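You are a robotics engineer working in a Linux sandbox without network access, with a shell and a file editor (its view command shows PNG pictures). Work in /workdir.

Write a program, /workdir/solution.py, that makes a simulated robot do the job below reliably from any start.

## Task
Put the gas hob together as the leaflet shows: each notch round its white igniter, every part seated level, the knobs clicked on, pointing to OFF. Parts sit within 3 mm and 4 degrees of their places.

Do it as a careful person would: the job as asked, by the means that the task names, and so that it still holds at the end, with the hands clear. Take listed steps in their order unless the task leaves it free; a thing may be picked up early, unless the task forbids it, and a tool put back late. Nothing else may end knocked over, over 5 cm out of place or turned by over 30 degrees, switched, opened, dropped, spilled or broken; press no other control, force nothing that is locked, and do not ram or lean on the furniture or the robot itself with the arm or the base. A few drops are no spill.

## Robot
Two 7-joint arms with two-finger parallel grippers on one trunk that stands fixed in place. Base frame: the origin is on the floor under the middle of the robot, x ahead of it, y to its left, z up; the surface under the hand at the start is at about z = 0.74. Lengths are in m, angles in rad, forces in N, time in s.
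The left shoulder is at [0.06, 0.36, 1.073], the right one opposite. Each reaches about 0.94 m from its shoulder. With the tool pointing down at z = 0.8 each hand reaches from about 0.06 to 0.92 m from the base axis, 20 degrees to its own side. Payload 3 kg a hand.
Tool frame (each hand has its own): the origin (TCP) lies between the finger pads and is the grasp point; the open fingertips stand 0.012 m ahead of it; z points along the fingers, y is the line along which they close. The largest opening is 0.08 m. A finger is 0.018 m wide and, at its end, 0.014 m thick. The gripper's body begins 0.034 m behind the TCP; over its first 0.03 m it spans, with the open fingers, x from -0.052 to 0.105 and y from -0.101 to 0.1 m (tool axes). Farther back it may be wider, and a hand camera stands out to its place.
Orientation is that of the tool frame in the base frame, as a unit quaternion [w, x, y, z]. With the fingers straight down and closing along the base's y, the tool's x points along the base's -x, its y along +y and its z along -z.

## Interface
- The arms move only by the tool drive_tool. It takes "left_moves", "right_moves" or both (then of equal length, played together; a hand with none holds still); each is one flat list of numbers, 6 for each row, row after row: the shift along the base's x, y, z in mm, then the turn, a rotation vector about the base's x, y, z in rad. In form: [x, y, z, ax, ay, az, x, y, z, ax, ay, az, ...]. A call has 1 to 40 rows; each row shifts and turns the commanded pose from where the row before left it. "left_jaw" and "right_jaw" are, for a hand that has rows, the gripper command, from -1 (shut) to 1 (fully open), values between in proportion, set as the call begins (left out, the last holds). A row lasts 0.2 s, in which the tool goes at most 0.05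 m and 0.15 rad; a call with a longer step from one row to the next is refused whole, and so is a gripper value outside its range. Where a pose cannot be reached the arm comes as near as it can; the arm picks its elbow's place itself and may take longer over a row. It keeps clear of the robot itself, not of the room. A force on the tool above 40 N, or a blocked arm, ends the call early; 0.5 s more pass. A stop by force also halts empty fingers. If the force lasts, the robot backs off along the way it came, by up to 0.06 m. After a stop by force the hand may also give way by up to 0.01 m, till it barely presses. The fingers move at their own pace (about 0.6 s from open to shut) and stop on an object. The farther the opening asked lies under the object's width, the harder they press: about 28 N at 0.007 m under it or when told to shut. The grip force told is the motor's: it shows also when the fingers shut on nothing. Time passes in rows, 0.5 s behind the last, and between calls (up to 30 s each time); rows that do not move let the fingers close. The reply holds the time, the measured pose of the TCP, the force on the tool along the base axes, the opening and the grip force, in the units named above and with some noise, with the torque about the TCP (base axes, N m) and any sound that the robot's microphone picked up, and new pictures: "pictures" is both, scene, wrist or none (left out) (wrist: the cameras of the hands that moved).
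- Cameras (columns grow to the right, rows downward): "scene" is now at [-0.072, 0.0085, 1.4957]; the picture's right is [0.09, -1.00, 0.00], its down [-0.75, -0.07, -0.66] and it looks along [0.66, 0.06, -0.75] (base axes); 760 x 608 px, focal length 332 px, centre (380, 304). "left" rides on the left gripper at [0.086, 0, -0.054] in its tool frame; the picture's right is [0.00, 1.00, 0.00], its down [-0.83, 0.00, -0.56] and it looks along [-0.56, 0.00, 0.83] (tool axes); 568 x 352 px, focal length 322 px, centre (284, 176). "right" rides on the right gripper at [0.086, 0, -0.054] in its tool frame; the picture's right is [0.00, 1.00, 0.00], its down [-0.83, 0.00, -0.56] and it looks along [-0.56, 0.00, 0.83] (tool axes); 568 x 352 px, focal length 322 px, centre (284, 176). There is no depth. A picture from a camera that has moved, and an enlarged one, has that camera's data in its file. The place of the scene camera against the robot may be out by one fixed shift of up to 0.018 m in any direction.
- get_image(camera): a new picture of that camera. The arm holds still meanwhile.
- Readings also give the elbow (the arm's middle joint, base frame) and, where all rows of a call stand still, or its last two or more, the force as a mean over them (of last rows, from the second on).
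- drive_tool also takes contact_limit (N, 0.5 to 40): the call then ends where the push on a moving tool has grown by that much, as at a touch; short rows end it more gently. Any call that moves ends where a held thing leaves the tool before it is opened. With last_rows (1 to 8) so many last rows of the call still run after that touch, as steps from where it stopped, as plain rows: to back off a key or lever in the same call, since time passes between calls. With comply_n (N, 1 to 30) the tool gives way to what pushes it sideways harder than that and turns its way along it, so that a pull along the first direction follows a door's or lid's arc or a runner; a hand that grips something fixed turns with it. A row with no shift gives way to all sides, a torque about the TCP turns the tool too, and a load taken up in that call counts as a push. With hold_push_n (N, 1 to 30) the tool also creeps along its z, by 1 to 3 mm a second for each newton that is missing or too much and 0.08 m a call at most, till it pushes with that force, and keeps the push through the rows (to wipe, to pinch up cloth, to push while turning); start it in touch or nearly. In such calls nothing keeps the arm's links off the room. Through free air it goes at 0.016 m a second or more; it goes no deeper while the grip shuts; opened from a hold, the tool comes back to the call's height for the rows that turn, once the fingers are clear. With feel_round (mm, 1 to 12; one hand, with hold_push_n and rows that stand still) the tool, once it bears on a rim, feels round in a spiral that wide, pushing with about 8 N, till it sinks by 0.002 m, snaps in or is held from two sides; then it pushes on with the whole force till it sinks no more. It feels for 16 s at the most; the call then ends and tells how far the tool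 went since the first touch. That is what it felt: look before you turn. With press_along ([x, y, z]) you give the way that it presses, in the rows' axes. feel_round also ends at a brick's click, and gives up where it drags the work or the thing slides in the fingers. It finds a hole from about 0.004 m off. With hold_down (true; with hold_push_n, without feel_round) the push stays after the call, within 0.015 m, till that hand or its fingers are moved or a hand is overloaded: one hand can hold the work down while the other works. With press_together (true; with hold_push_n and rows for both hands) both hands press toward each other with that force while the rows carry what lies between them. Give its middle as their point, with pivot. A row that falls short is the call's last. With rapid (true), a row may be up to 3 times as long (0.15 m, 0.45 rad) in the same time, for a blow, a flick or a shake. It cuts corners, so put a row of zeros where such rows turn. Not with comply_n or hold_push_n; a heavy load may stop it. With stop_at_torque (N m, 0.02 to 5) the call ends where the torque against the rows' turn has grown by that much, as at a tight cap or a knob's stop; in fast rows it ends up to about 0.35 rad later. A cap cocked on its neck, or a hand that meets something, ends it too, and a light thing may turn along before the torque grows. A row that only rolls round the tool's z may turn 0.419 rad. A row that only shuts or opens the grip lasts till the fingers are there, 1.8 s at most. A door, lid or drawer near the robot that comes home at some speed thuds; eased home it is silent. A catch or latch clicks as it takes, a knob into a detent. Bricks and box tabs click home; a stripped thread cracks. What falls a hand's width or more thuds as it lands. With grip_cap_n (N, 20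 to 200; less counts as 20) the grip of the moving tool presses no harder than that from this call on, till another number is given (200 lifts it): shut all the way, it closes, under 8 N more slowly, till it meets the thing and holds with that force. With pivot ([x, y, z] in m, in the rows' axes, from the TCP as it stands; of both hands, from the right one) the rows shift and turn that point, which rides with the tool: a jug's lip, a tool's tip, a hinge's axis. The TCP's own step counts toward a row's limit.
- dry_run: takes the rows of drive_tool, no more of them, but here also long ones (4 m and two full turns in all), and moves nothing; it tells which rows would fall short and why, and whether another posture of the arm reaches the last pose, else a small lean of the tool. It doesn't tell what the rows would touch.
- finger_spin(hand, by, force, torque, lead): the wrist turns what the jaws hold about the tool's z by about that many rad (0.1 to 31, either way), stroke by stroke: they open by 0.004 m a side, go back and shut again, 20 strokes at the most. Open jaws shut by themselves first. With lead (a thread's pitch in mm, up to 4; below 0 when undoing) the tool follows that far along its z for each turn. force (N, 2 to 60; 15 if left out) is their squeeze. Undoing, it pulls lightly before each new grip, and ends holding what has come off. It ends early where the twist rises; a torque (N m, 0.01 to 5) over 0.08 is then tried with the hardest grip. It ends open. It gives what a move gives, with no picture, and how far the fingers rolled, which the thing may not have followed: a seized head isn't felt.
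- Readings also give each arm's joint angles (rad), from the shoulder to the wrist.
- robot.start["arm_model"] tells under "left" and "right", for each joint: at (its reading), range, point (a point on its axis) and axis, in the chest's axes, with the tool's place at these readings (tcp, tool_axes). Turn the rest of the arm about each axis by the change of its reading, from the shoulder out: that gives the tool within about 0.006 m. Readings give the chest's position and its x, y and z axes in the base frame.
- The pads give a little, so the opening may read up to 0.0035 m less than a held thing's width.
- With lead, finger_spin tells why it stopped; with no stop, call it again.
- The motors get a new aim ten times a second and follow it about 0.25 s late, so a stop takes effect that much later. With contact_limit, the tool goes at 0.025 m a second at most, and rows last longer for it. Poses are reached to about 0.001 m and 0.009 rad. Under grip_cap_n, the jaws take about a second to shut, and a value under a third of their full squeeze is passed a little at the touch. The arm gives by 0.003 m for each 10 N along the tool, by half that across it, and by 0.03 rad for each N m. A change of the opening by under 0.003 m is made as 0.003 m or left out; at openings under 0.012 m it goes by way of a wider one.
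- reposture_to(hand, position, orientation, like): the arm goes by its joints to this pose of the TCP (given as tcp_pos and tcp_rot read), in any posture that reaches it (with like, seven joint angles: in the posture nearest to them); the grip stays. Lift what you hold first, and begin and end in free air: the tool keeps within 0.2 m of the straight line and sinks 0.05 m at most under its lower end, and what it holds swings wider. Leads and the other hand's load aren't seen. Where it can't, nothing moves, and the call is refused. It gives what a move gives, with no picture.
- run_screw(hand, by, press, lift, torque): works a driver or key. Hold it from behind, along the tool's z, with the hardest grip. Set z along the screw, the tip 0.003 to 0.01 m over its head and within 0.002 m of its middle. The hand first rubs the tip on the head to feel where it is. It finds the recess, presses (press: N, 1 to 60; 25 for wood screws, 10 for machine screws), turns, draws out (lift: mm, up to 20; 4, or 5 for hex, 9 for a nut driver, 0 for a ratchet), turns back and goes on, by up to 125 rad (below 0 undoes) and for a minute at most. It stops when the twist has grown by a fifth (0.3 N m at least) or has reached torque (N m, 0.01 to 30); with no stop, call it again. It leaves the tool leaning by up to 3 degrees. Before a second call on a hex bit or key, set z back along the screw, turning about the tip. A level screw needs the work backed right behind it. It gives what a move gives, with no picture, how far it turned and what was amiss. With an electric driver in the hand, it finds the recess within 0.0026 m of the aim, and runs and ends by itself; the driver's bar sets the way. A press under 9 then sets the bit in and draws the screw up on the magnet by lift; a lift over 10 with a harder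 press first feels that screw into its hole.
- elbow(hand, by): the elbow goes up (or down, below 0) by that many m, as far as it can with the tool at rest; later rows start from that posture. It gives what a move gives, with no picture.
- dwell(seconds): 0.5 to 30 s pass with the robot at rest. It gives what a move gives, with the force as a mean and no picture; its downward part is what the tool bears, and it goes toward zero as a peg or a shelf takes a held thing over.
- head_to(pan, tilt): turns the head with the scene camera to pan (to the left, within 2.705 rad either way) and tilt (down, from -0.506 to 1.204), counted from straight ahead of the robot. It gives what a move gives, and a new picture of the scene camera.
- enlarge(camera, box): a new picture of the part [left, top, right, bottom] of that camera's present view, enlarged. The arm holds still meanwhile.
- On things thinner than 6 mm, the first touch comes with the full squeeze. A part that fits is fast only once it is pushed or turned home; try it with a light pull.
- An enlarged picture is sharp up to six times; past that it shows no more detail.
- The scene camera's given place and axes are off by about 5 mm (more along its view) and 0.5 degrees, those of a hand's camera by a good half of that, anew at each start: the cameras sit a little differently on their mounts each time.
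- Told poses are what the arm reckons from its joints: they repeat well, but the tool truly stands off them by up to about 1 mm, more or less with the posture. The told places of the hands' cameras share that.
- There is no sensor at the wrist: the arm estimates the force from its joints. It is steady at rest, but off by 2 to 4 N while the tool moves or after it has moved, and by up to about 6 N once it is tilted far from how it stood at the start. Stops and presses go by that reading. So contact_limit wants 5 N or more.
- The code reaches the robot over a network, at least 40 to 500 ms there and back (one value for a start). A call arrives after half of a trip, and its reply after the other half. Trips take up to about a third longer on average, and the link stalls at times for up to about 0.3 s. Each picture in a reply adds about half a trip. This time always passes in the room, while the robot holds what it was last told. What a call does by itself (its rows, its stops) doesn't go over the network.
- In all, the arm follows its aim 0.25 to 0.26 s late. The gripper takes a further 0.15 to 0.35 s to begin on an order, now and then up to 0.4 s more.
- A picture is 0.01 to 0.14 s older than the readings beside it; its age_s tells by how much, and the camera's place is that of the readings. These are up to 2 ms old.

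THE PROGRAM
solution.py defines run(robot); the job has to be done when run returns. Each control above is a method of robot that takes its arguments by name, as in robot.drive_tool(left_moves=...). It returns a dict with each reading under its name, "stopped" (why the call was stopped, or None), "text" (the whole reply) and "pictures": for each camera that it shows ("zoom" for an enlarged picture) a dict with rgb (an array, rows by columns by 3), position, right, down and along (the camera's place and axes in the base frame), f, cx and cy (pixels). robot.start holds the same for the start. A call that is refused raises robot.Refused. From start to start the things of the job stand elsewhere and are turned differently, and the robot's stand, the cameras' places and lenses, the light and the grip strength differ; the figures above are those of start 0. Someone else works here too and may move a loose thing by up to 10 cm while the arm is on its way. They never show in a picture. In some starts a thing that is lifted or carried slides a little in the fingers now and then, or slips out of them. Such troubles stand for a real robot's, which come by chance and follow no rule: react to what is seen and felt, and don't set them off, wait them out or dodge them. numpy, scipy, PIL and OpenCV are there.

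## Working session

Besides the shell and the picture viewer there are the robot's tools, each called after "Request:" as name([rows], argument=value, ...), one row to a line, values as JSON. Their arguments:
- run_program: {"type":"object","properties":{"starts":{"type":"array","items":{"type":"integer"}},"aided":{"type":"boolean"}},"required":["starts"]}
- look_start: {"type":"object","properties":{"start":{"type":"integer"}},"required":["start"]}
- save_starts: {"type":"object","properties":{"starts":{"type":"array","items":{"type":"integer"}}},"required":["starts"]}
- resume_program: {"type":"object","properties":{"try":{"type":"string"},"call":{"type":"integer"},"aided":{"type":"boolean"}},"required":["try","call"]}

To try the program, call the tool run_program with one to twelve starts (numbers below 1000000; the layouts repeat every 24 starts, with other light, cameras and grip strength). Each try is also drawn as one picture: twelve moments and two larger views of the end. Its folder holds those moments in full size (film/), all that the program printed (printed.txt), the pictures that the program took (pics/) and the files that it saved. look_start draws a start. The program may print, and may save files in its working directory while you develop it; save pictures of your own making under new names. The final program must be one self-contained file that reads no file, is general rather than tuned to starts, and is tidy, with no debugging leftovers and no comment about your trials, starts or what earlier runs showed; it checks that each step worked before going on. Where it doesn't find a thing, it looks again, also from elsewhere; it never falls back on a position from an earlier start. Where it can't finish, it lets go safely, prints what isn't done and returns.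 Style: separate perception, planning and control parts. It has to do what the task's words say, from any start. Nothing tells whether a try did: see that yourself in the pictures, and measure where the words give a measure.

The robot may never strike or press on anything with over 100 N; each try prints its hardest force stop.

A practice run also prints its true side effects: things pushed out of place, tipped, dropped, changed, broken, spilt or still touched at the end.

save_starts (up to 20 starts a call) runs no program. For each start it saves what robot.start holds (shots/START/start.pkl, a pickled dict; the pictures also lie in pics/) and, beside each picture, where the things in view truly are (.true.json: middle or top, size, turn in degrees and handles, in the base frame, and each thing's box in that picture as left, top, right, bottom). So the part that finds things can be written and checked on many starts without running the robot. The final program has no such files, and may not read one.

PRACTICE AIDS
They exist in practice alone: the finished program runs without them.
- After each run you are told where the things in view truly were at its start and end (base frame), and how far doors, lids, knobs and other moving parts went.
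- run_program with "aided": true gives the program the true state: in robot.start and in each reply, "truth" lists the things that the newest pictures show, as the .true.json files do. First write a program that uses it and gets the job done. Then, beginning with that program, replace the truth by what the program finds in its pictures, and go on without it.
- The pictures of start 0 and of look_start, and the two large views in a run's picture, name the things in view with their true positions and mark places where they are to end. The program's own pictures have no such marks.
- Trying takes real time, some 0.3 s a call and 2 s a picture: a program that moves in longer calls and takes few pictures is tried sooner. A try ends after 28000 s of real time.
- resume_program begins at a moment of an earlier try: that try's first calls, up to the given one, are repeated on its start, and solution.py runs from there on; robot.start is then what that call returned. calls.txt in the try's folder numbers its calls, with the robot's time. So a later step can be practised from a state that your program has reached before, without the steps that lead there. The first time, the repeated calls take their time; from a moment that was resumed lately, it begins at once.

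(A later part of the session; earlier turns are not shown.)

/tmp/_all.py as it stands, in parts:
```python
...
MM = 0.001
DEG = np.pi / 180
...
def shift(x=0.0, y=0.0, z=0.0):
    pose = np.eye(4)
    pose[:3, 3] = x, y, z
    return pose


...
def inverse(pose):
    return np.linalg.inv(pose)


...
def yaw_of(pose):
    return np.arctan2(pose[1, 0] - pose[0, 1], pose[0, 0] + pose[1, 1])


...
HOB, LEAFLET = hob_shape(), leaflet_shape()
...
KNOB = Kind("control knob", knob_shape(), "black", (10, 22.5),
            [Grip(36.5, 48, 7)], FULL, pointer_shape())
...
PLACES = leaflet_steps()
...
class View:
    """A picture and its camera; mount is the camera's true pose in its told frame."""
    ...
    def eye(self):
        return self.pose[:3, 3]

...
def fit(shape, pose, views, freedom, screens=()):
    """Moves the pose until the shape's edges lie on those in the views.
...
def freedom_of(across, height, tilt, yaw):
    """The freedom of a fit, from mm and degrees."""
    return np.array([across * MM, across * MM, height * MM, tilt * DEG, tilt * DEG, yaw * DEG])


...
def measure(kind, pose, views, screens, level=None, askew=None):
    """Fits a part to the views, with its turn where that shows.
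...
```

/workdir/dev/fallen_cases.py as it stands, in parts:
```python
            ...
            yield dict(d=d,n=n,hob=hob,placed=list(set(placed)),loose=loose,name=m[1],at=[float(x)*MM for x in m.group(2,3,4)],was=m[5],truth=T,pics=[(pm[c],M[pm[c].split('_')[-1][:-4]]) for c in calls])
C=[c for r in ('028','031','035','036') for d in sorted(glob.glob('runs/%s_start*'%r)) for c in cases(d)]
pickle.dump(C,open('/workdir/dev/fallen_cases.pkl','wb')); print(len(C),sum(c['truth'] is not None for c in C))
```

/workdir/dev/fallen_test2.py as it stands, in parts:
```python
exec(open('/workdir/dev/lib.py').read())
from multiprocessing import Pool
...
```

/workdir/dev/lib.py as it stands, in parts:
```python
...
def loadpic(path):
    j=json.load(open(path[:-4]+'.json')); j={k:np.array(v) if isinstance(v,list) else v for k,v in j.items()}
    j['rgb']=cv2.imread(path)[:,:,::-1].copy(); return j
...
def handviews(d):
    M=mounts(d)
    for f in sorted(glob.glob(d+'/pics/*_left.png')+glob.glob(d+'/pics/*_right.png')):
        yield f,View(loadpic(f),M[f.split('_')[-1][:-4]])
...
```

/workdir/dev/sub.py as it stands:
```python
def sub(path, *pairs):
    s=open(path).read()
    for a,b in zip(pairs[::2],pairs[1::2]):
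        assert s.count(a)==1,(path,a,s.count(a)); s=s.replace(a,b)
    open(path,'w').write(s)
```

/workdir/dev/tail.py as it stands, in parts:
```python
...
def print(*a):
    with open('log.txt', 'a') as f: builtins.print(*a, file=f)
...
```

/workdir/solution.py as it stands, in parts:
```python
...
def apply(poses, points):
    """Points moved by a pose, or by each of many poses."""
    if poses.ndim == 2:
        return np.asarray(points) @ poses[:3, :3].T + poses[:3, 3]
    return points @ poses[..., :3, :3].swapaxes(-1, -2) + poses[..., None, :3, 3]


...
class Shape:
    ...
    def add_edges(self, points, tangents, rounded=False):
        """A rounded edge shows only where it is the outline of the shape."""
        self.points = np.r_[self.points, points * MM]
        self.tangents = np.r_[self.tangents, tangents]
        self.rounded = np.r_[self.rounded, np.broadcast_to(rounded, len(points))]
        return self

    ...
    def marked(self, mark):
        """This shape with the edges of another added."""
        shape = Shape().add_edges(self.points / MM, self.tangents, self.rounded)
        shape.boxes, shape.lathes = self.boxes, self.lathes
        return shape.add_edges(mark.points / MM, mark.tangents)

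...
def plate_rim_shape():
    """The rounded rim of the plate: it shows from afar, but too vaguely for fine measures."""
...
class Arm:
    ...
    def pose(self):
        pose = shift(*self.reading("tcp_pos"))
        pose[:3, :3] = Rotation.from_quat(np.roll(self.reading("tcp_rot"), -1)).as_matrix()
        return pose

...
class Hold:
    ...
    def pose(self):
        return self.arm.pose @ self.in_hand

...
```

Request:
run_program(starts=[200,201,202,203,204,205,206,207], aided=false)

```text
start 200: the program ran to its end; ended at 857 s after 453 calls; force stops 0; side effects: none; picture: runs/037_start200/film.png
truly, at the start (base frame, m): wok burner base middle [0.626, -0.128, 0.752], turned -69.0 degrees; brass flame ring middle [0.81, 0.737, 0.748], turned -105.0 degrees; black ring cap middle [0.635, 0.788, 0.745], turned -99.0 degrees; brass inner crown middle [0.498, -0.065, 0.749], turned -81.0 degrees; wok burner cap middle [0.422, -0.17, 0.746], turned -91.0 degrees; large burner crown middle [0.64, -0.265, 0.75], turned -128.0 degrees; large burner cap middle [0.759, -0.308, 0.746], turned -85.0 degrees; small burner crown middle [0.618, -0.388, 0.75], turned -91.0 degrees; small burner cap middle [0.862, -0.341, 0.746], turned -61.0 degrees; knob bezel middle [0.397, -0.231, 0.744], turned -84.0 degrees; knob bezel middle [0.435, -0.31, 0.744], turned -118.0 degrees; knob bezel middle [0.432, -0.403, 0.744], turned -78.0 degrees; large pan support middle [0.485, 0.554, 0.768], turned -95.0 degrees; small pan support middle [0.719, 0.563, 0.768], turned -90.0 degrees; small pan support middle [0.844, -0.136, 0.768], turned -82.0 degrees; coffee pot ring middle [0.42, 0.771, 0.746], turned -105.0 degrees
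truly, at the end (base frame, m): wok burner base middle [0.705, 0.301, 0.794], turned -91.0 degrees; brass flame ring middle [0.704, 0.302, 0.802], turned -19.0 degrees; black ring cap middle [0.704, 0.301, 0.809], turned -105.0 degrees; wok burner cap middle [0.706, 0.3, 0.817], turned -32.0 degrees; large burner crown middle [0.724, 0.085, 0.792], turned -89.0 degrees; large burner cap middle [0.725, 0.085, 0.802], turned 166.0 degrees; small burner crown middle [0.524, 0.085, 0.792], turned -90.0 degrees; small burner cap middle [0.525, 0.085, 0.802], turned -49.0 degrees; knob bezel middle [0.47, 0.37, 0.784], turned -69.0 degrees; knob bezel middle [0.469, 0.3, 0.784], turned -134.0 degrees; knob bezel middle [0.47, 0.229, 0.784], turned -48.0 degrees; large pan support middle [0.705, 0.3, 0.808], turned -90.0 degrees; small pan support middle [0.726, 0.085, 0.808], turned -90.0 degrees; small pan support middle [0.525, 0.084, 0.808], turned 0.0 degrees; coffee pot ring middle [0.525, 0.084, 0.835], turned -90.0 degrees; control knob middle [0.47, 0.37, 0.8], turned -91.0 degrees
The hob is put together.

start 201: the program ran to its end; ended at 1096 s after 526 calls; force stops 0; side effects: none; picture: runs/037_start201/film.png
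truly, at the start (base frame, m): wok burner base middle [0.622, -0.225, 0.752], turned -58.0 degrees; brass flame ring middle [0.768, 0.643, 0.748], turned -85.0 degrees; black ring cap middle [0.592, 0.676, 0.745], turned -88.0 degrees; brass inner crown middle [0.454, -0.2, 0.749], turned -121.0 degrees; wok burner cap middle [0.441, -0.272, 0.746], turned -113.0 degrees; large burner crown middle [0.644, -0.366, 0.75], turned -115.0 degrees; large burner cap middle [0.76, -0.414, 0.746], turned -91.0 degrees; small burner crown middle [0.71, -0.504, 0.75], turned -101.0 degrees; small burner cap middle [0.942, -0.406, 0.746], turned -87.0 degrees; knob bezel middle [0.406, -0.343, 0.744], turned -89.0 degrees; knob bezel middle [0.442, -0.42, 0.744], turned -82.0 degrees; knob bezel middle [0.431, -0.521, 0.744], turned -93.0 degrees; large pan support middle [0.548, 0.443, 0.768], turned -93.0 degrees; small pan support middle [0.776, 0.463, 0.768], turned -100.0 degrees; small pan support middle [0.851, -0.254, 0.768], turned -85.0 degrees; coffee pot ring middle [0.454, 0.664, 0.746], turned -65.0 degrees
truly, at the end (base frame, m): wok burner base middle [0.705, 0.201, 0.794], turned -91.0 degrees; brass flame ring middle [0.705, 0.201, 0.802], turned -78.0 degrees; black ring cap middle [0.705, 0.2, 0.809], turned -106.0 degrees; brass inner crown middle [0.705, 0.202, 0.807], turned -66.0 degrees; wok burner cap middle [0.705, 0.201, 0.817], turned -118.0 degrees; large burner crown middle [0.725, -0.014, 0.792], turned -90.0 degrees; large burner cap middle [0.726, -0.013, 0.802], turned -64.0 degrees; small burner crown middle [0.526, -0.015, 0.792], turned -90.0 degrees; small burner cap middle [0.526, -0.015, 0.802], turned 90.0 degrees; knob bezel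 middle [0.47, 0.129, 0.784], turned -37.0 degrees; knob bezel middle [0.47, 0.199, 0.784], turned -37.0 degrees; knob bezel middle [0.469, 0.269, 0.784], turned -93.0 degrees; large pan support middle [0.704, 0.2, 0.808], turned 90.0 degrees; small pan support middle [0.725, -0.014, 0.808], turned -90.0 degrees; small pan support middle [0.525, -0.015, 0.808], turned -90.0 degrees; coffee pot ring middle [0.524, -0.016, 0.835], turned -90.0 degrees
Setback with the middle knob: the control knob doesn't sit right.
Setback with the pan support of the wok burner: the grip on the large pan support is wrong.
Setback with the pan support of the wok burner: the large pan support isn't where it was.
The hob is put together.

start 202: the program ran to its end; ended at 1092 s after 541 calls; force stops 0; side effects: none; picture: runs/037_start202/film.png
truly, at the start (base frame, m): wok burner base middle [0.615, -0.129, 0.752], turned -57.0 degrees; brass flame ring middle [0.807, 0.763, 0.748], turned -85.0 degrees; black ring cap middle [0.596, 0.789, 0.745], turned -75.0 degrees; brass inner crown middle [0.444, -0.057, 0.749], turned -82.0 degrees; wok burner cap middle [0.481, -0.146, 0.746], turned -117.0 degrees; large burner crown middle [0.64, -0.265, 0.75], turned -128.0 degrees; large burner cap middle [0.76, -0.317, 0.746], turned -100.0 degrees; small burner crown middle [0.635, -0.384, 0.75], turned -115.0 degrees; small burner cap middle [0.86, -0.311, 0.746], turned -73.0 degrees; knob bezel middle [0.433, -0.241, 0.744], turned -102.0 degrees; knob bezel middle [0.42, -0.319, 0.744], turned -80.0 degrees; knob bezel middle [0.401, -0.405, 0.744], turned -93.0 degrees; large pan support middle [0.54, 0.546, 0.768], turned -90.0 degrees; small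 pan support middle [0.758, 0.559, 0.768], turned -90.0 degrees; small pan support middle [0.825, -0.15, 0.768], turned -108.0 degrees; coffee pot ring middle [0.427, 0.734, 0.746], turned -59.0 degrees
truly, at the end (base frame, m): wok burner base middle [0.705, 0.301, 0.794], turned -91.0 degrees; brass flame ring middle [0.706, 0.301, 0.802], turned 0.0 degrees; black ring cap middle [0.706, 0.301, 0.809], turned -52.0 degrees; wok burner cap middle [0.706, 0.301, 0.817], turned -122.0 degrees; large burner crown middle [0.725, 0.085, 0.792], turned -90.0 degrees; large burner cap middle [0.725, 0.085, 0.802], turned -88.0 degrees; small burner crown middle [0.524, 0.085, 0.792], turned -90.0 degrees; small burner cap middle [0.524, 0.085, 0.802], turned 130.0 degrees; knob bezel middle [0.47, 0.369, 0.784], turned -101.0 degrees; knob bezel middle [0.469, 0.301, 0.784], turned -95.0 degrees; knob bezel middle [0.469, 0.229, 0.784], turned -63.0 degrees; large pan support middle [0.706, 0.3, 0.808], turned -90.0 degrees; small pan support middle [0.725, 0.085, 0.808], turned -90.0 degrees; small pan support middle [0.525, 0.085, 0.808], turned 0.0 degrees; coffee pot ring middle [0.524, 0.085, 0.835], turned -91.0 degrees; control knob middle [0.47, 0.37, 0.8], turned -90.0 degrees
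The black ring cap has been shifted; it goes on again.
Setback with the small burner cap: the right hand didn't arrive: stopped in row 6 (right hand): the held thing left the tool; the commanded pose is now the measured one.
The hob is put together.

start 203: the program ran to its end; ended at 927 s after 449 calls; force stops 0; side effects: none; picture: runs/037_start203/film.png
truly, at the start (base frame, m): wok burner base middle [0.611, -0.224, 0.752], turned -65.0 degrees; brass flame ring middle [0.771, 0.635, 0.748], turned -79.0 degrees; black ring cap middle [0.602, 0.653, 0.745], turned -101.0 degrees; brass inner crown middle [0.42, -0.171, 0.749], turned -61.0 degrees; wok burner cap middle [0.439, -0.234, 0.746], turned -89.0 degrees; large burner crown middle [0.639, -0.366, 0.75], turned -118.0 degrees; large burner cap middle [0.767, -0.431, 0.746], turned -84.0 degrees; small burner crown middle [0.622, -0.507, 0.75], turned -128.0 degrees; small burner cap middle [0.93, -0.41, 0.746], turned -114.0 degrees; knob bezel middle [0.446, -0.304, 0.744], turned -84.0 degrees; knob bezel middle [0.436, -0.377, 0.744], turned -97.0 degrees; knob bezel middle [0.432, -0.5, 0.744], turned -110.0 degrees; large pan support middle [0.501, 0.464, 0.768], turned -86.0 degrees; small pan support middle [0.777, 0.451, 0.768], turned -102.0 degrees; small pan support middle [0.873, -0.263, 0.768], turned -86.0 degrees; coffee pot ring middle [0.453, 0.667, 0.746], turned -88.0 degrees
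truly, at the end (base frame, m): wok burner base middle [0.704, 0.199, 0.794], turned -90.0 degrees; brass flame ring middle [0.704, 0.2, 0.802], turned -67.0 degrees; black ring cap middle [0.704, 0.2, 0.809], turned -104.0 degrees; wok burner cap middle [0.706, 0.199, 0.817], turned -63.0 degrees; large burner crown middle [0.725, -0.015, 0.792], turned -89.0 degrees; large burner cap middle [0.726, -0.015, 0.802], turned -88.0 degrees; small burner crown middle [0.524, -0.015, 0.792], turned -89.0 degrees; small burner cap middle [0.524, -0.015, 0.802], turned 78.0 degrees; knob bezel middle [0.47, 0.199, 0.784], turned -69.0 degrees; knob bezel middle [0.469, 0.129, 0.784], turned -53.0 degrees; knob bezel middle [0.47, 0.27, 0.784], turned -109.0 degrees; large pan support middle [0.705, 0.201, 0.808], turned -90.0 degrees; small pan support middle [0.725, -0.014, 0.808], turned -90.0 degrees; small pan support middle [0.524, -0.015, 0.808], turned -90.0 degrees; coffee pot ring middle [0.523, -0.015, 0.835], turned -90.0 degrees; control knob middle [0.47, 0.27, 0.8], turned -90.0 degrees
The hob is put together.

start 204: the program ran to its end; ended at 856 s after 444 calls; force stops 0; side effects: none; picture: runs/037_start204/film.png
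truly, at the start (base frame, m): wok burner base middle [0.635, -0.125, 0.752], turned -77.0 degrees; brass flame ring middle [0.796, 0.747, 0.748], turned -97.0 degrees; black ring cap middle [0.643, 0.793, 0.745], turned -80.0 degrees; brass inner crown middle [0.429, -0.076, 0.749], turned -123.0 degrees; wok burner cap middle [0.442, -0.155, 0.746], turned -119.0 degrees; large burner crown middle [0.64, -0.265, 0.75], turned -128.0 degrees; large burner cap middle [0.744, -0.308, 0.746], turned -92.0 degrees; small burner crown middle [0.646, -0.384, 0.75], turned -105.0 degrees; small burner cap middle [0.891, -0.322, 0.746], turned -66.0 degrees; knob bezel middle [0.412, -0.246, 0.744], turned -94.0 degrees; knob bezel middle [0.43, -0.308, 0.744], turned -89.0 degrees; knob bezel middle [0.39, -0.412, 0.744], turned -90.0 degrees; large pan support middle [0.475, 0.557, 0.768], turned -94.0 degrees; small pan support middle [0.762, 0.564, 0.768], turned -84.0 degrees; small pan support middle [0.857, -0.157, 0.768], turned -80.0 degrees; coffee pot ring middle [0.506, 0.762, 0.746], turned -75.0 degrees
truly, at the end (base frame, m): wok burner base middle [0.705, 0.299, 0.794], turned -90.0 degrees; brass flame ring middle [0.705, 0.299, 0.802], turned -8.0 degrees; black ring cap middle [0.704, 0.3, 0.809], turned -98.0 degrees; wok burner cap middle [0.705, 0.299, 0.817], turned -123.0 degrees; large burner crown middle [0.725, 0.085, 0.792], turned -90.0 degrees; large burner cap middle [0.724, 0.085, 0.802], turned 144.0 degrees; small burner crown middle [0.525, 0.085, 0.792], turned -90.0 degrees; small burner cap middle [0.525, 0.085, 0.802], turned -85.0 degrees; knob bezel middle [0.469, 0.37, 0.784], turned -63.0 degrees; knob bezel middle [0.469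, 0.3, 0.784], turned -104.0 degrees; knob bezel middle [0.47, 0.229, 0.784], turned -60.0 degrees; large pan support middle [0.706, 0.301, 0.808], turned -90.0 degrees; small pan support middle [0.726, 0.086, 0.808], turned -90.0 degrees; small pan support middle [0.526, 0.084, 0.808], turned 0.0 degrees; coffee pot ring middle [0.525, 0.084, 0.835], turned -90.0 degrees; control knob middle [0.47, 0.37, 0.8], turned -90.0 degrees
The hob is put together.

start 205: the program ran to its end; ended at 1116 s after 542 calls; force stops 0; side effects: none; picture: runs/037_start205/film.png
truly, at the start (base frame, m): wok burner base middle [0.634, -0.133, 0.752], turned -61.0 degrees; brass flame ring middle [0.853, 0.701, 0.748], turned -77.0 degrees; black ring cap middle [0.643, 0.789, 0.745], turned -80.0 degrees; brass inner crown middle [0.421, -0.083, 0.749], turned -116.0 degrees; wok burner cap middle [0.512, -0.063, 0.746], turned -81.0 degrees; large burner crown middle [0.64, -0.265, 0.75], turned -128.0 degrees; large burner cap middle [0.751, -0.331, 0.746], turned -89.0 degrees; small burner crown middle [0.666, -0.375, 0.75], turned -94.0 degrees; small burner cap middle [0.925, -0.307, 0.746], turned -65.0 degrees; knob bezel middle [0.479, -0.154, 0.744], turned -83.0 degrees; knob bezel middle [0.415, -0.239, 0.744], turned -65.0 degrees; knob bezel middle [0.403, -0.401, 0.744], turned -82.0 degrees; large pan support middle [0.518, 0.561, 0.768], turned -97.0 degrees; small pan support middle [0.753, 0.527, 0.768], turned -88.0 degrees; small pan support middle [0.878, -0.162, 0.768], turned -85.0 degrees; coffee pot ring middle [0.448, 0.766, 0.746], turned -105.0 degrees
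truly, at the end (base frame, m): wok burner base middle [0.704, 0.301, 0.794], turned -90.0 degrees; brass flame ring middle [0.705, 0.301, 0.802], turned 39.0 degrees; black ring cap middle [0.704, 0.3, 0.809], turned -70.0 degrees; brass inner crown middle [0.705, 0.301, 0.807], turned -49.0 degrees; wok burner cap middle [0.706, 0.3, 0.817], turned 5.0 degrees; large burner crown middle [0.724, 0.085, 0.792], turned -90.0 degrees; large burner cap middle [0.724, 0.085, 0.802], turned 102.0 degrees; small burner crown middle [0.524, 0.084, 0.792], turned -90.0 degrees; small burner cap middle [0.524, 0.085, 0.802], turned 127.0 degrees; knob bezel middle [0.47, 0.37, 0.784], turned -80.0 degrees; knob bezel middle [0.47, 0.3, 0.784], turned -4.0 degrees; knob bezel middle [0.469, 0.229, 0.784], turned -36.0 degrees; large pan support middle [0.706, 0.3, 0.808], turned -90.0 degrees; small pan support middle [0.726, 0.086, 0.808], turned 180.0 degrees; small pan support middle [0.525, 0.085, 0.808], turned -90.0 degrees; coffee pot ring middle [0.525, 0.085, 0.835], turned -90.0 degrees
Setback with the large burner crown: the grip on the large burner crown is wrong.
Setback with the large burner crown: the large burner crown isn't where it was.
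Setback with the large burner crown: the left hand didn't arrive: stopped in row 4 (left hand): the held thing left the tool; the commanded pose is now the measured one.
The hob is put together.

start 206: the program ran to its end; ended at 818 s after 460 calls; force stops 0; side effects: none; picture: runs/037_start206/film.png
truly, at the start (base frame, m): wok burner base middle [0.679, -0.185, 0.752], turned -71.0 degrees; brass flame ring middle [0.815, 0.712, 0.748], turned -77.0 degrees; black ring cap middle [0.66, 0.716, 0.745], turned -72.0 degrees; brass inner crown middle [0.466, -0.135, 0.749], turned -55.0 degrees; wok burner cap middle [0.552, -0.126, 0.746], turned -88.0 degrees; large burner crown middle [0.69, -0.315, 0.75], turned -128.0 degrees; large burner cap middle [0.799, -0.348, 0.746], turned -95.0 degrees; small burner crown middle [0.819, -0.439, 0.75], turned -98.0 degrees; small burner cap middle [0.924, -0.4, 0.746], turned -111.0 degrees; knob bezel middle [0.494, -0.221, 0.744], turned -111.0 degrees; knob bezel middle [0.487, -0.35, 0.744], turned -81.0 degrees; knob bezel middle [0.472, -0.428, 0.744], turned -77.0 degrees; large pan support middle [0.577, 0.51, 0.768], turned -87.0 degrees; small pan support middle [0.805, 0.497, 0.768], turned -75.0 degrees; small pan support middle [0.877, -0.194, 0.768], turned -95.0 degrees; coffee pot ring middle [0.479, 0.691, 0.746], turned -88.0 degrees
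truly, at the end (base frame, m): wok burner base middle [0.755, 0.251, 0.794], turned -91.0 degrees; brass flame ring middle [0.754, 0.252, 0.802], turned -49.0 degrees; black ring cap middle [0.755, 0.251, 0.809], turned -75.0 degrees; wok burner cap middle [0.755, 0.25, 0.817], turned -16.0 degrees; large burner crown middle [0.774, 0.035, 0.792], turned -89.0 degrees; large burner cap middle [0.774, 0.035, 0.802], turned 6.0 degrees; small burner crown middle [0.575, 0.035, 0.792], turned -90.0 degrees; small burner cap middle [0.575, 0.035, 0.802], turned 96.0 degrees; knob bezel middle [0.519, 0.319, 0.784], turned -110.0 degrees; knob bezel middle [0.52, 0.25, 0.784], turned -35.0 degrees; knob bezel middle [0.519, 0.179, 0.784], turned -31.0 degrees; large pan support middle [0.756, 0.25, 0.808], turned -90.0 degrees; small pan support middle [0.776, 0.035, 0.808], turned -90.0 degrees; small pan support middle [0.575, 0.035, 0.808], turned 0.0 degrees; coffee pot ring middle [0.575, 0.035, 0.835], turned -90.0 degrees; control knob middle [0.52, 0.32, 0.8], turned -91.0 degrees
The hob is put together.

start 207: the program ran to its end; ended at 996 s after 478 calls; force stops 0; side effects: none; picture: runs/037_start207/film.png
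truly, at the start (base frame, m): wok burner base middle [0.616, -0.143, 0.752], turned -95.0 degrees; brass flame ring middle [0.761, 0.763, 0.748], turned -96.0 degrees; black ring cap middle [0.597, 0.749, 0.745], turned -96.0 degrees; brass inner crown middle [0.413, -0.083, 0.749], turned -78.0 degrees; wok burner cap middle [0.494, -0.17, 0.746], turned -93.0 degrees; large burner crown middle [0.64, -0.265, 0.75], turned -128.0 degrees; large burner cap middle [0.76, -0.298, 0.746], turned -91.0 degrees; small burner crown middle [0.613, -0.369, 0.75], turned -122.0 degrees; small burner cap middle [0.866, -0.338, 0.746], turned -87.0 degrees; knob bezel middle [0.409, -0.209, 0.744], turned -76.0 degrees; knob bezel middle [0.431, -0.308, 0.744], turned -103.0 degrees; knob bezel middle [0.433, -0.406, 0.744], turned -105.0 degrees; large pan support middle [0.557, 0.565, 0.768], turned -89.0 degrees; small pan support middle [0.787, 0.561, 0.768], turned -76.0 degrees; small pan support middle [0.83, -0.143, 0.768], turned -104.0 degrees; coffee pot ring middle [0.445, 0.765, 0.746], turned -102.0 degrees
truly, at the end (base frame, m): wok burner base middle [0.705, 0.301, 0.794], turned -91.0 degrees; brass flame ring middle [0.704, 0.301, 0.802], turned -69.0 degrees; black ring cap middle [0.705, 0.3, 0.809], turned -100.0 degrees; brass inner crown middle [0.705, 0.301, 0.807], turned -7.0 degrees; wok burner cap middle [0.705, 0.301, 0.817], turned -97.0 degrees; large burner crown middle [0.725, 0.086, 0.792], turned -90.0 degrees; large burner cap middle [0.725, 0.085, 0.802], turned 25.0 degrees; small burner crown middle [0.524, 0.086, 0.792], turned -90.0 degrees; small burner cap middle [0.524, 0.086, 0.802], turned 105.0 degrees; knob bezel middle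 [0.469, 0.37, 0.784], turned -75.0 degrees; knob bezel middle [0.469, 0.3, 0.784], turned -118.0 degrees; knob bezel middle [0.47, 0.23, 0.784], turned -75.0 degrees; large pan support middle [0.706, 0.3, 0.808], turned -90.0 degrees; small pan support middle [0.726, 0.086, 0.808], turned -90.0 degrees; small pan support middle [0.525, 0.085, 0.808], turned 0.0 degrees; coffee pot ring middle [0.524, 0.085, 0.835], turned -90.0 degrees
Setback with the small burner crown: the grip on the small burner crown is wrong.
Setback with the small burner crown: the small burner crown isn't where it was.
The hob is put together.
```

```bash
cd /workdir; cat > dev/knobs.py <<'EOF'
exec(open('/workdir/dev/lib.py').read())
tiles=[]
for d in sorted(glob.glob('runs/%s_start*'%sys.argv[1])):
    fs=sorted(glob.glob(d+'/pics/*_left.png')+glob.glob(d+'/pics/*_right.png'),key=lambda f:int(os.path.basename(f).split('_')[0]))
    im=cv2.imread(fs[-1]); v=View(loadpic(fs[-1]),np.eye(4))
    guess=min([shift(x,y,.78) for x in(.62,.67) for y in(.1,.15,.2)],key=lambda h:-fit(HOB,h,[v],freedom_of(5,4,.4,.5)).quality)
    hob=fit(HOB,guess,[v],freedom_of(5,4,.4,.5)).pose
    scr=[(p.kind.shape,hob@p.pose) for p in PLACES]
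    hob=fit(HOB,hob,[v],freedom_of(1.5,1.5,.3,.3),scr).pose; out=d[5:]
    for p in PLACES:
        if p.kind is KNOB:
            f=measure(KNOB,hob@p.pose,[v],[],freedom_of(2,2,.3,1)); e=inverse(hob@p.pose)@f.pose
            out+=' | q%.2f xy %.1f z %+.1f turn %+.1f%s'%(f.quality,np.hypot(*e[:2,3])/MM,e[2,3]/MM,yaw_of(e)/DEG,'' if f.turn_seen else ' NOTURN')
    print(out); im=im[::-1,::-1].copy(); cv2.putText(im,d[-3:],(4,20),0,0.7,(0,0,255),2); tiles.append(im)
while len(tiles)%3: tiles.append(tiles[0]*0)
cv2.imwrite('/tmp/knobs.png',np.vstack([np.hstack(tiles[i:i+3]) for i in range(0,len(tiles),3)]))
EOF
python3 dev/knobs.py 037; ls runs/037_start202 runs/037_start202/film
```

```text
037_start200 | q0.56 xy 0.4 z -0.1 turn +0.1 | q0.65 xy 0.3 z +0.1 turn -0.3 | q0.56 xy 0.9 z -0.0 turn -0.3
037_start201 | q0.57 xy 0.5 z -0.0 turn +0.9 | q0.60 xy 0.4 z +0.2 turn +1.0 | q0.55 xy 0.9 z +0.2 turn -0.4
037_start202 | q0.59 xy 0.4 z -0.3 turn +0.2 | q0.68 xy 0.4 z +0.0 turn -0.5 | q0.57 xy 0.7 z +0.4 turn -1.4
037_start203 | q0.55 xy 4.9 z +1.7 turn +1.3 | q0.59 xy 5.3 z +1.3 turn +0.1 | q0.53 xy 5.5 z +0.8 turn +0.0
037_start204 | q0.62 xy 0.4 z +0.2 turn +0.2 | q0.72 xy 0.1 z +0.4 turn -1.0 | q0.63 xy 0.2 z +0.9 turn +0.2
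037_start205 | q0.60 xy 0.8 z -0.4 turn +0.3 | q0.71 xy 0.5 z +0.2 turn +0.4 | q0.57 xy 0.6 z +0.5 turn -0.2
037_start206 | q0.57 xy 3.6 z +0.4 turn -0.1 | q0.63 xy 4.1 z +0.0 turn +0.0 | q0.57 xy 4.8 z -0.1 turn -0.9
037_start207 | q0.62 xy 0.3 z +0.3 turn -0.0 | q0.75 xy 0.3 z +0.5 turn -0.3 | q0.61 xy 0.3 z +0.9 turn -1.0
runs/037_start202:
calls.txt
film
film.png
pics
printed.txt
solution.py

runs/037_start202/film:
00_0s.png
01_28s.png
02_69s.png
03_132s.png
04_188s.png
05_280s.png
06_351s.png
07_487s.png
08_651s.png
09_812s.png
10_949s.png
11_1092s.png
```

View /tmp/knobs.png

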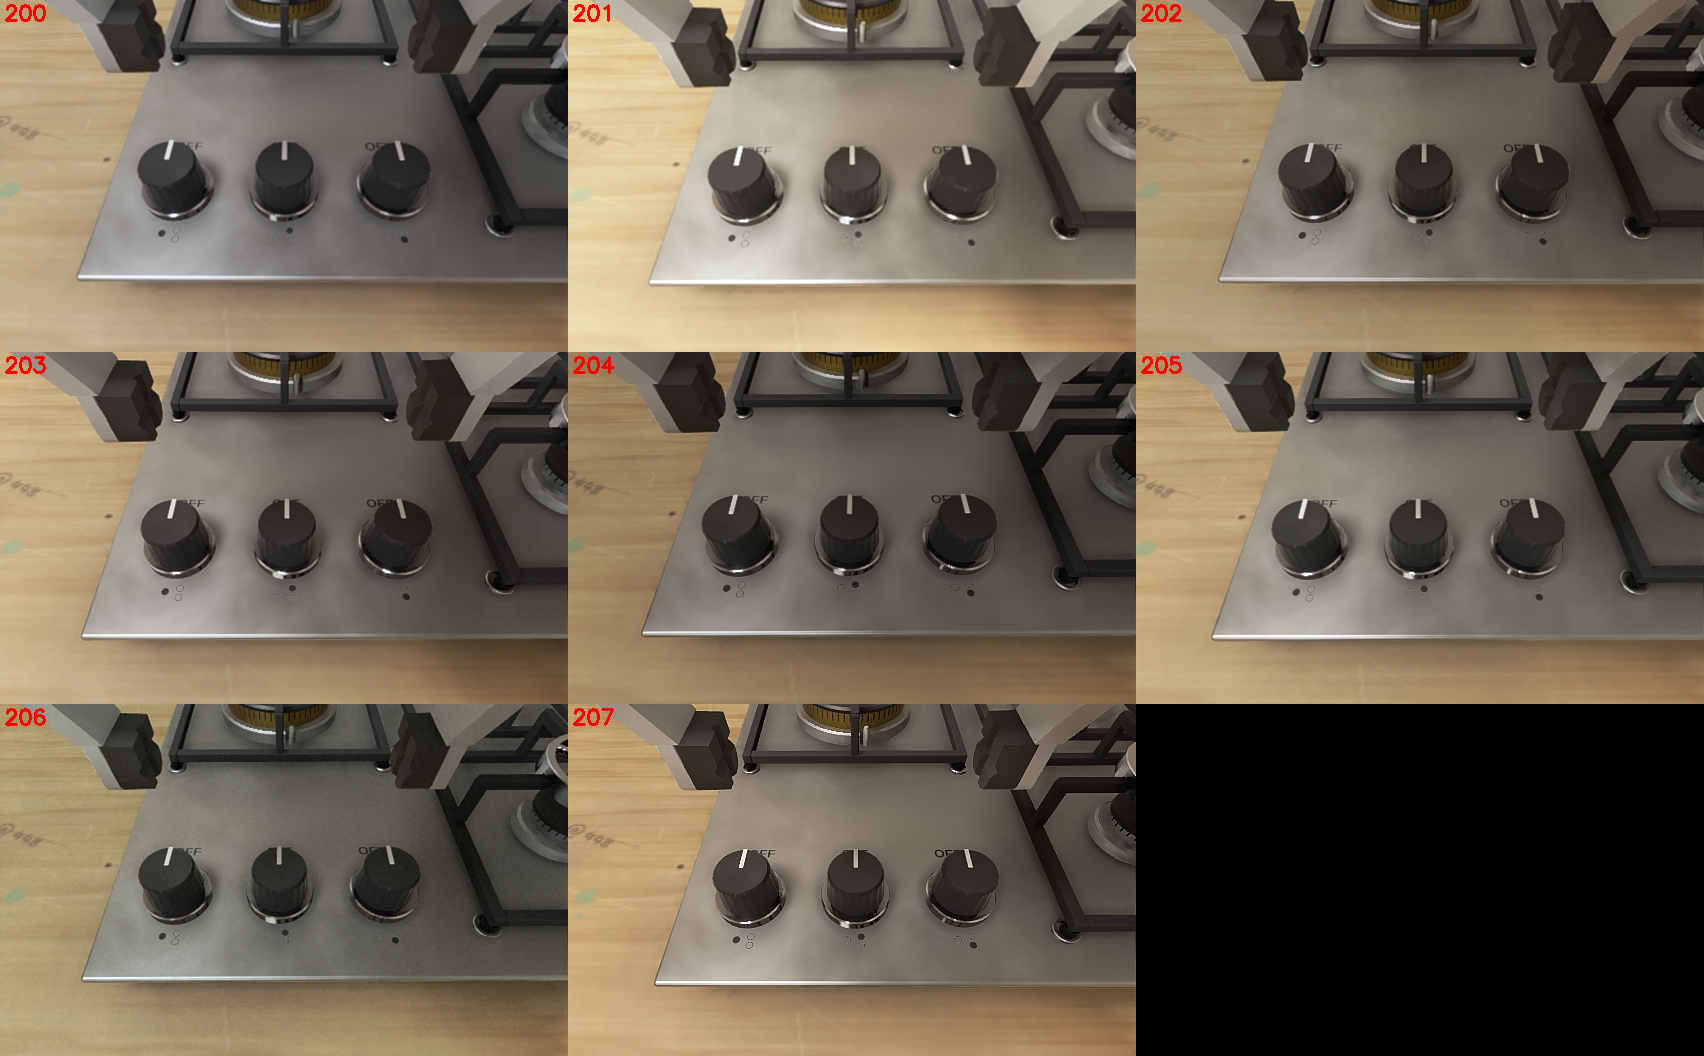

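View /workdir/runs/037_start202/film.png

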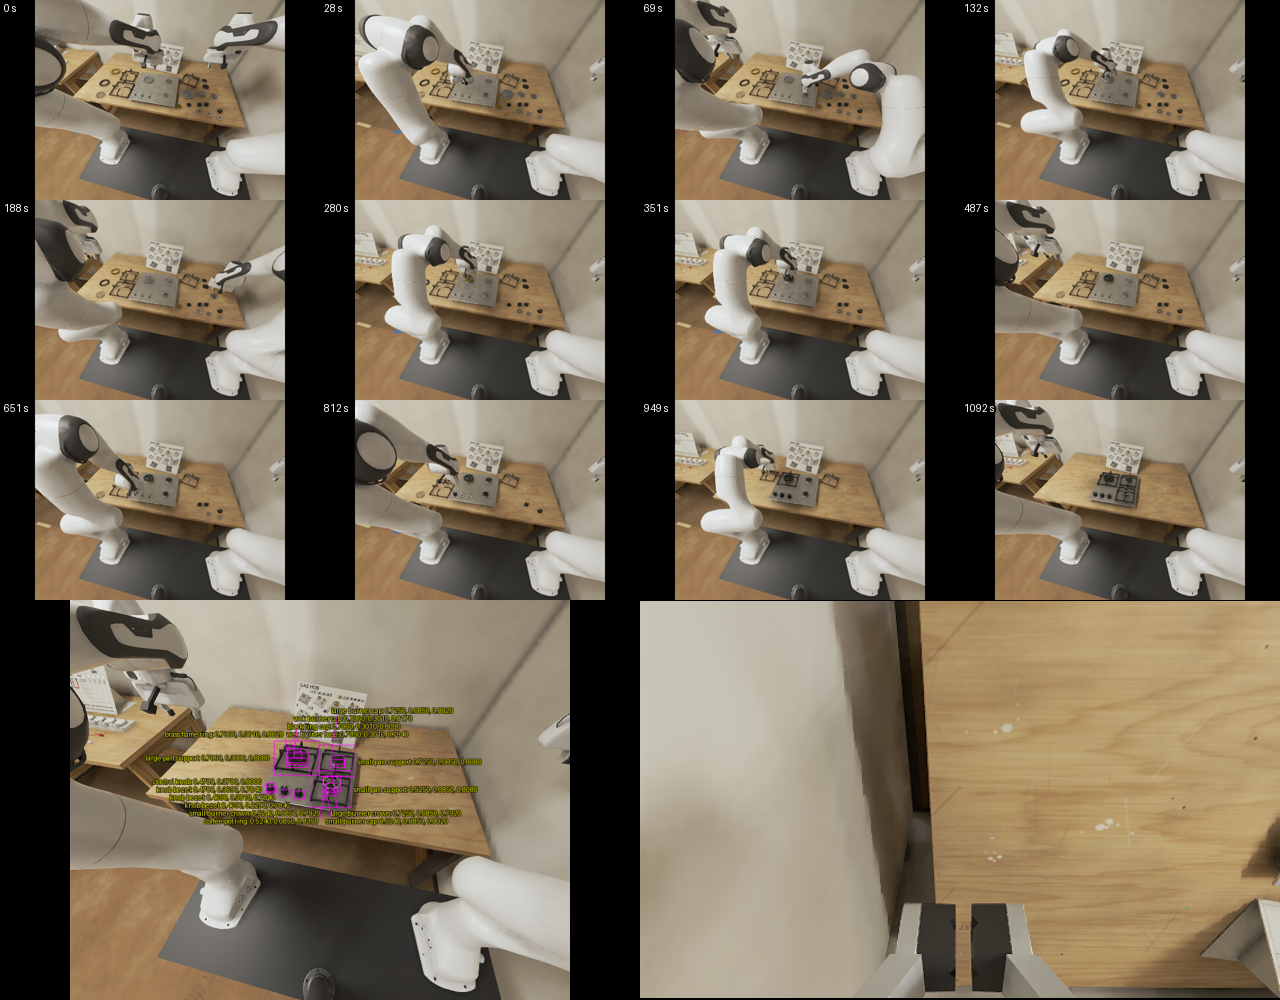

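```bash
cd /workdir && cat > /tmp/ed.py <<'EOF'
exec(open('dev/sub.py').read())
sub('dev/knobs.py','''    guess=min([shift(x,y,.78) for x in(.62,.67) for y in(.1,.15,.2)],key=lambda h:-fit(HOB,h,[v],freedom_of(5,4,.4,.5)).quality)
    hob=fit(HOB,guess,[v],freedom_of(5,4,.4,.5)).pose
    scr=[(p.kind.shape,hob@p.pose) for p in PLACES]
    hob=fit(HOB,hob,[v],freedom_of(1.5,1.5,.3,.3),scr).pose; out=d[5:]
''','''    mid=v.eye+v.pose[:3,2]*(0.8-v.eye[2])/v.pose[2,2]; guess=shift(mid[0]+.15,mid[1]-.1,.78)
    sup=[p for p in PLACES if p.kind.square]; S=HOB.marked(plate_rim_shape())
    for p in sup: S.add_edges(apply(p.pose,p.kind.shape.points)/MM,p.kind.shape.tangents@p.pose[:3,:3].T)
    scr=lambda h:[(p.kind.shape,h@p.pose) for p in PLACES if not p.kind.square]
    hob=max((fit(S,guess@shift(x,y,z),[v],freedom_of(3,2,.3,.3),scr(guess)) for x in(-.004,.004) for y in(-.004,.004) for z in (-.003,.003)),key=lambda f:f.quality).pose
    hob=fit(HOB,hob,[v],freedom_of(.7,.7,.15,.15),[(p.kind.shape,hob@p.pose) for p in PLACES]).pose; out=d[5:]
''')
EOF
python3 /tmp/ed.py; python3 dev/knobs.py 037; md5sum solution.py
```

```text
037_start200 | q0.55 xy 0.4 z -0.2 turn +0.1 | q0.65 xy 0.5 z -0.3 turn -0.2 | q0.56 xy 1.1 z -0.7 turn -0.2
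037_start201 | q0.57 xy 0.4 z -0.0 turn +0.9 | q0.60 xy 0.4 z +0.1 turn +1.0 | q0.55 xy 0.9 z +0.0 turn -0.4
037_start202 | q0.59 xy 0.2 z +0.3 turn +0.5 | q0.67 xy 0.2 z +0.2 turn -0.3 | q0.57 xy 0.8 z +0.1 turn -1.1
037_start203 | q0.58 xy 0.2 z +0.3 turn +0.5 | q0.62 xy 0.3 z +0.2 turn -0.2 | q0.54 xy 1.0 z +0.0 turn -0.2
037_start204 | q0.62 xy 0.4 z +0.4 turn +0.4 | q0.72 xy 0.3 z +0.4 turn -0.9 | q0.63 xy 0.4 z +0.6 turn +0.4
037_start205 | q0.60 xy 0.6 z -0.1 turn +0.4 | q0.70 xy 0.3 z +0.3 turn +0.5 | q0.57 xy 0.6 z +0.4 turn -0.1
037_start206 | q0.58 xy 0.2 z +0.3 turn +0.1 | q0.63 xy 0.2 z +0.2 turn +0.3 | q0.58 xy 0.6 z +0.3 turn -0.2
037_start207 | q0.61 xy 0.2 z +0.5 turn +0.1 | q0.75 xy 0.3 z +0.3 turn -0.1 | q0.62 xy 0.5 z +0.3 turn -0.5
f4f9280aa54d463acd4b4e3f856762c6  solution.py
```

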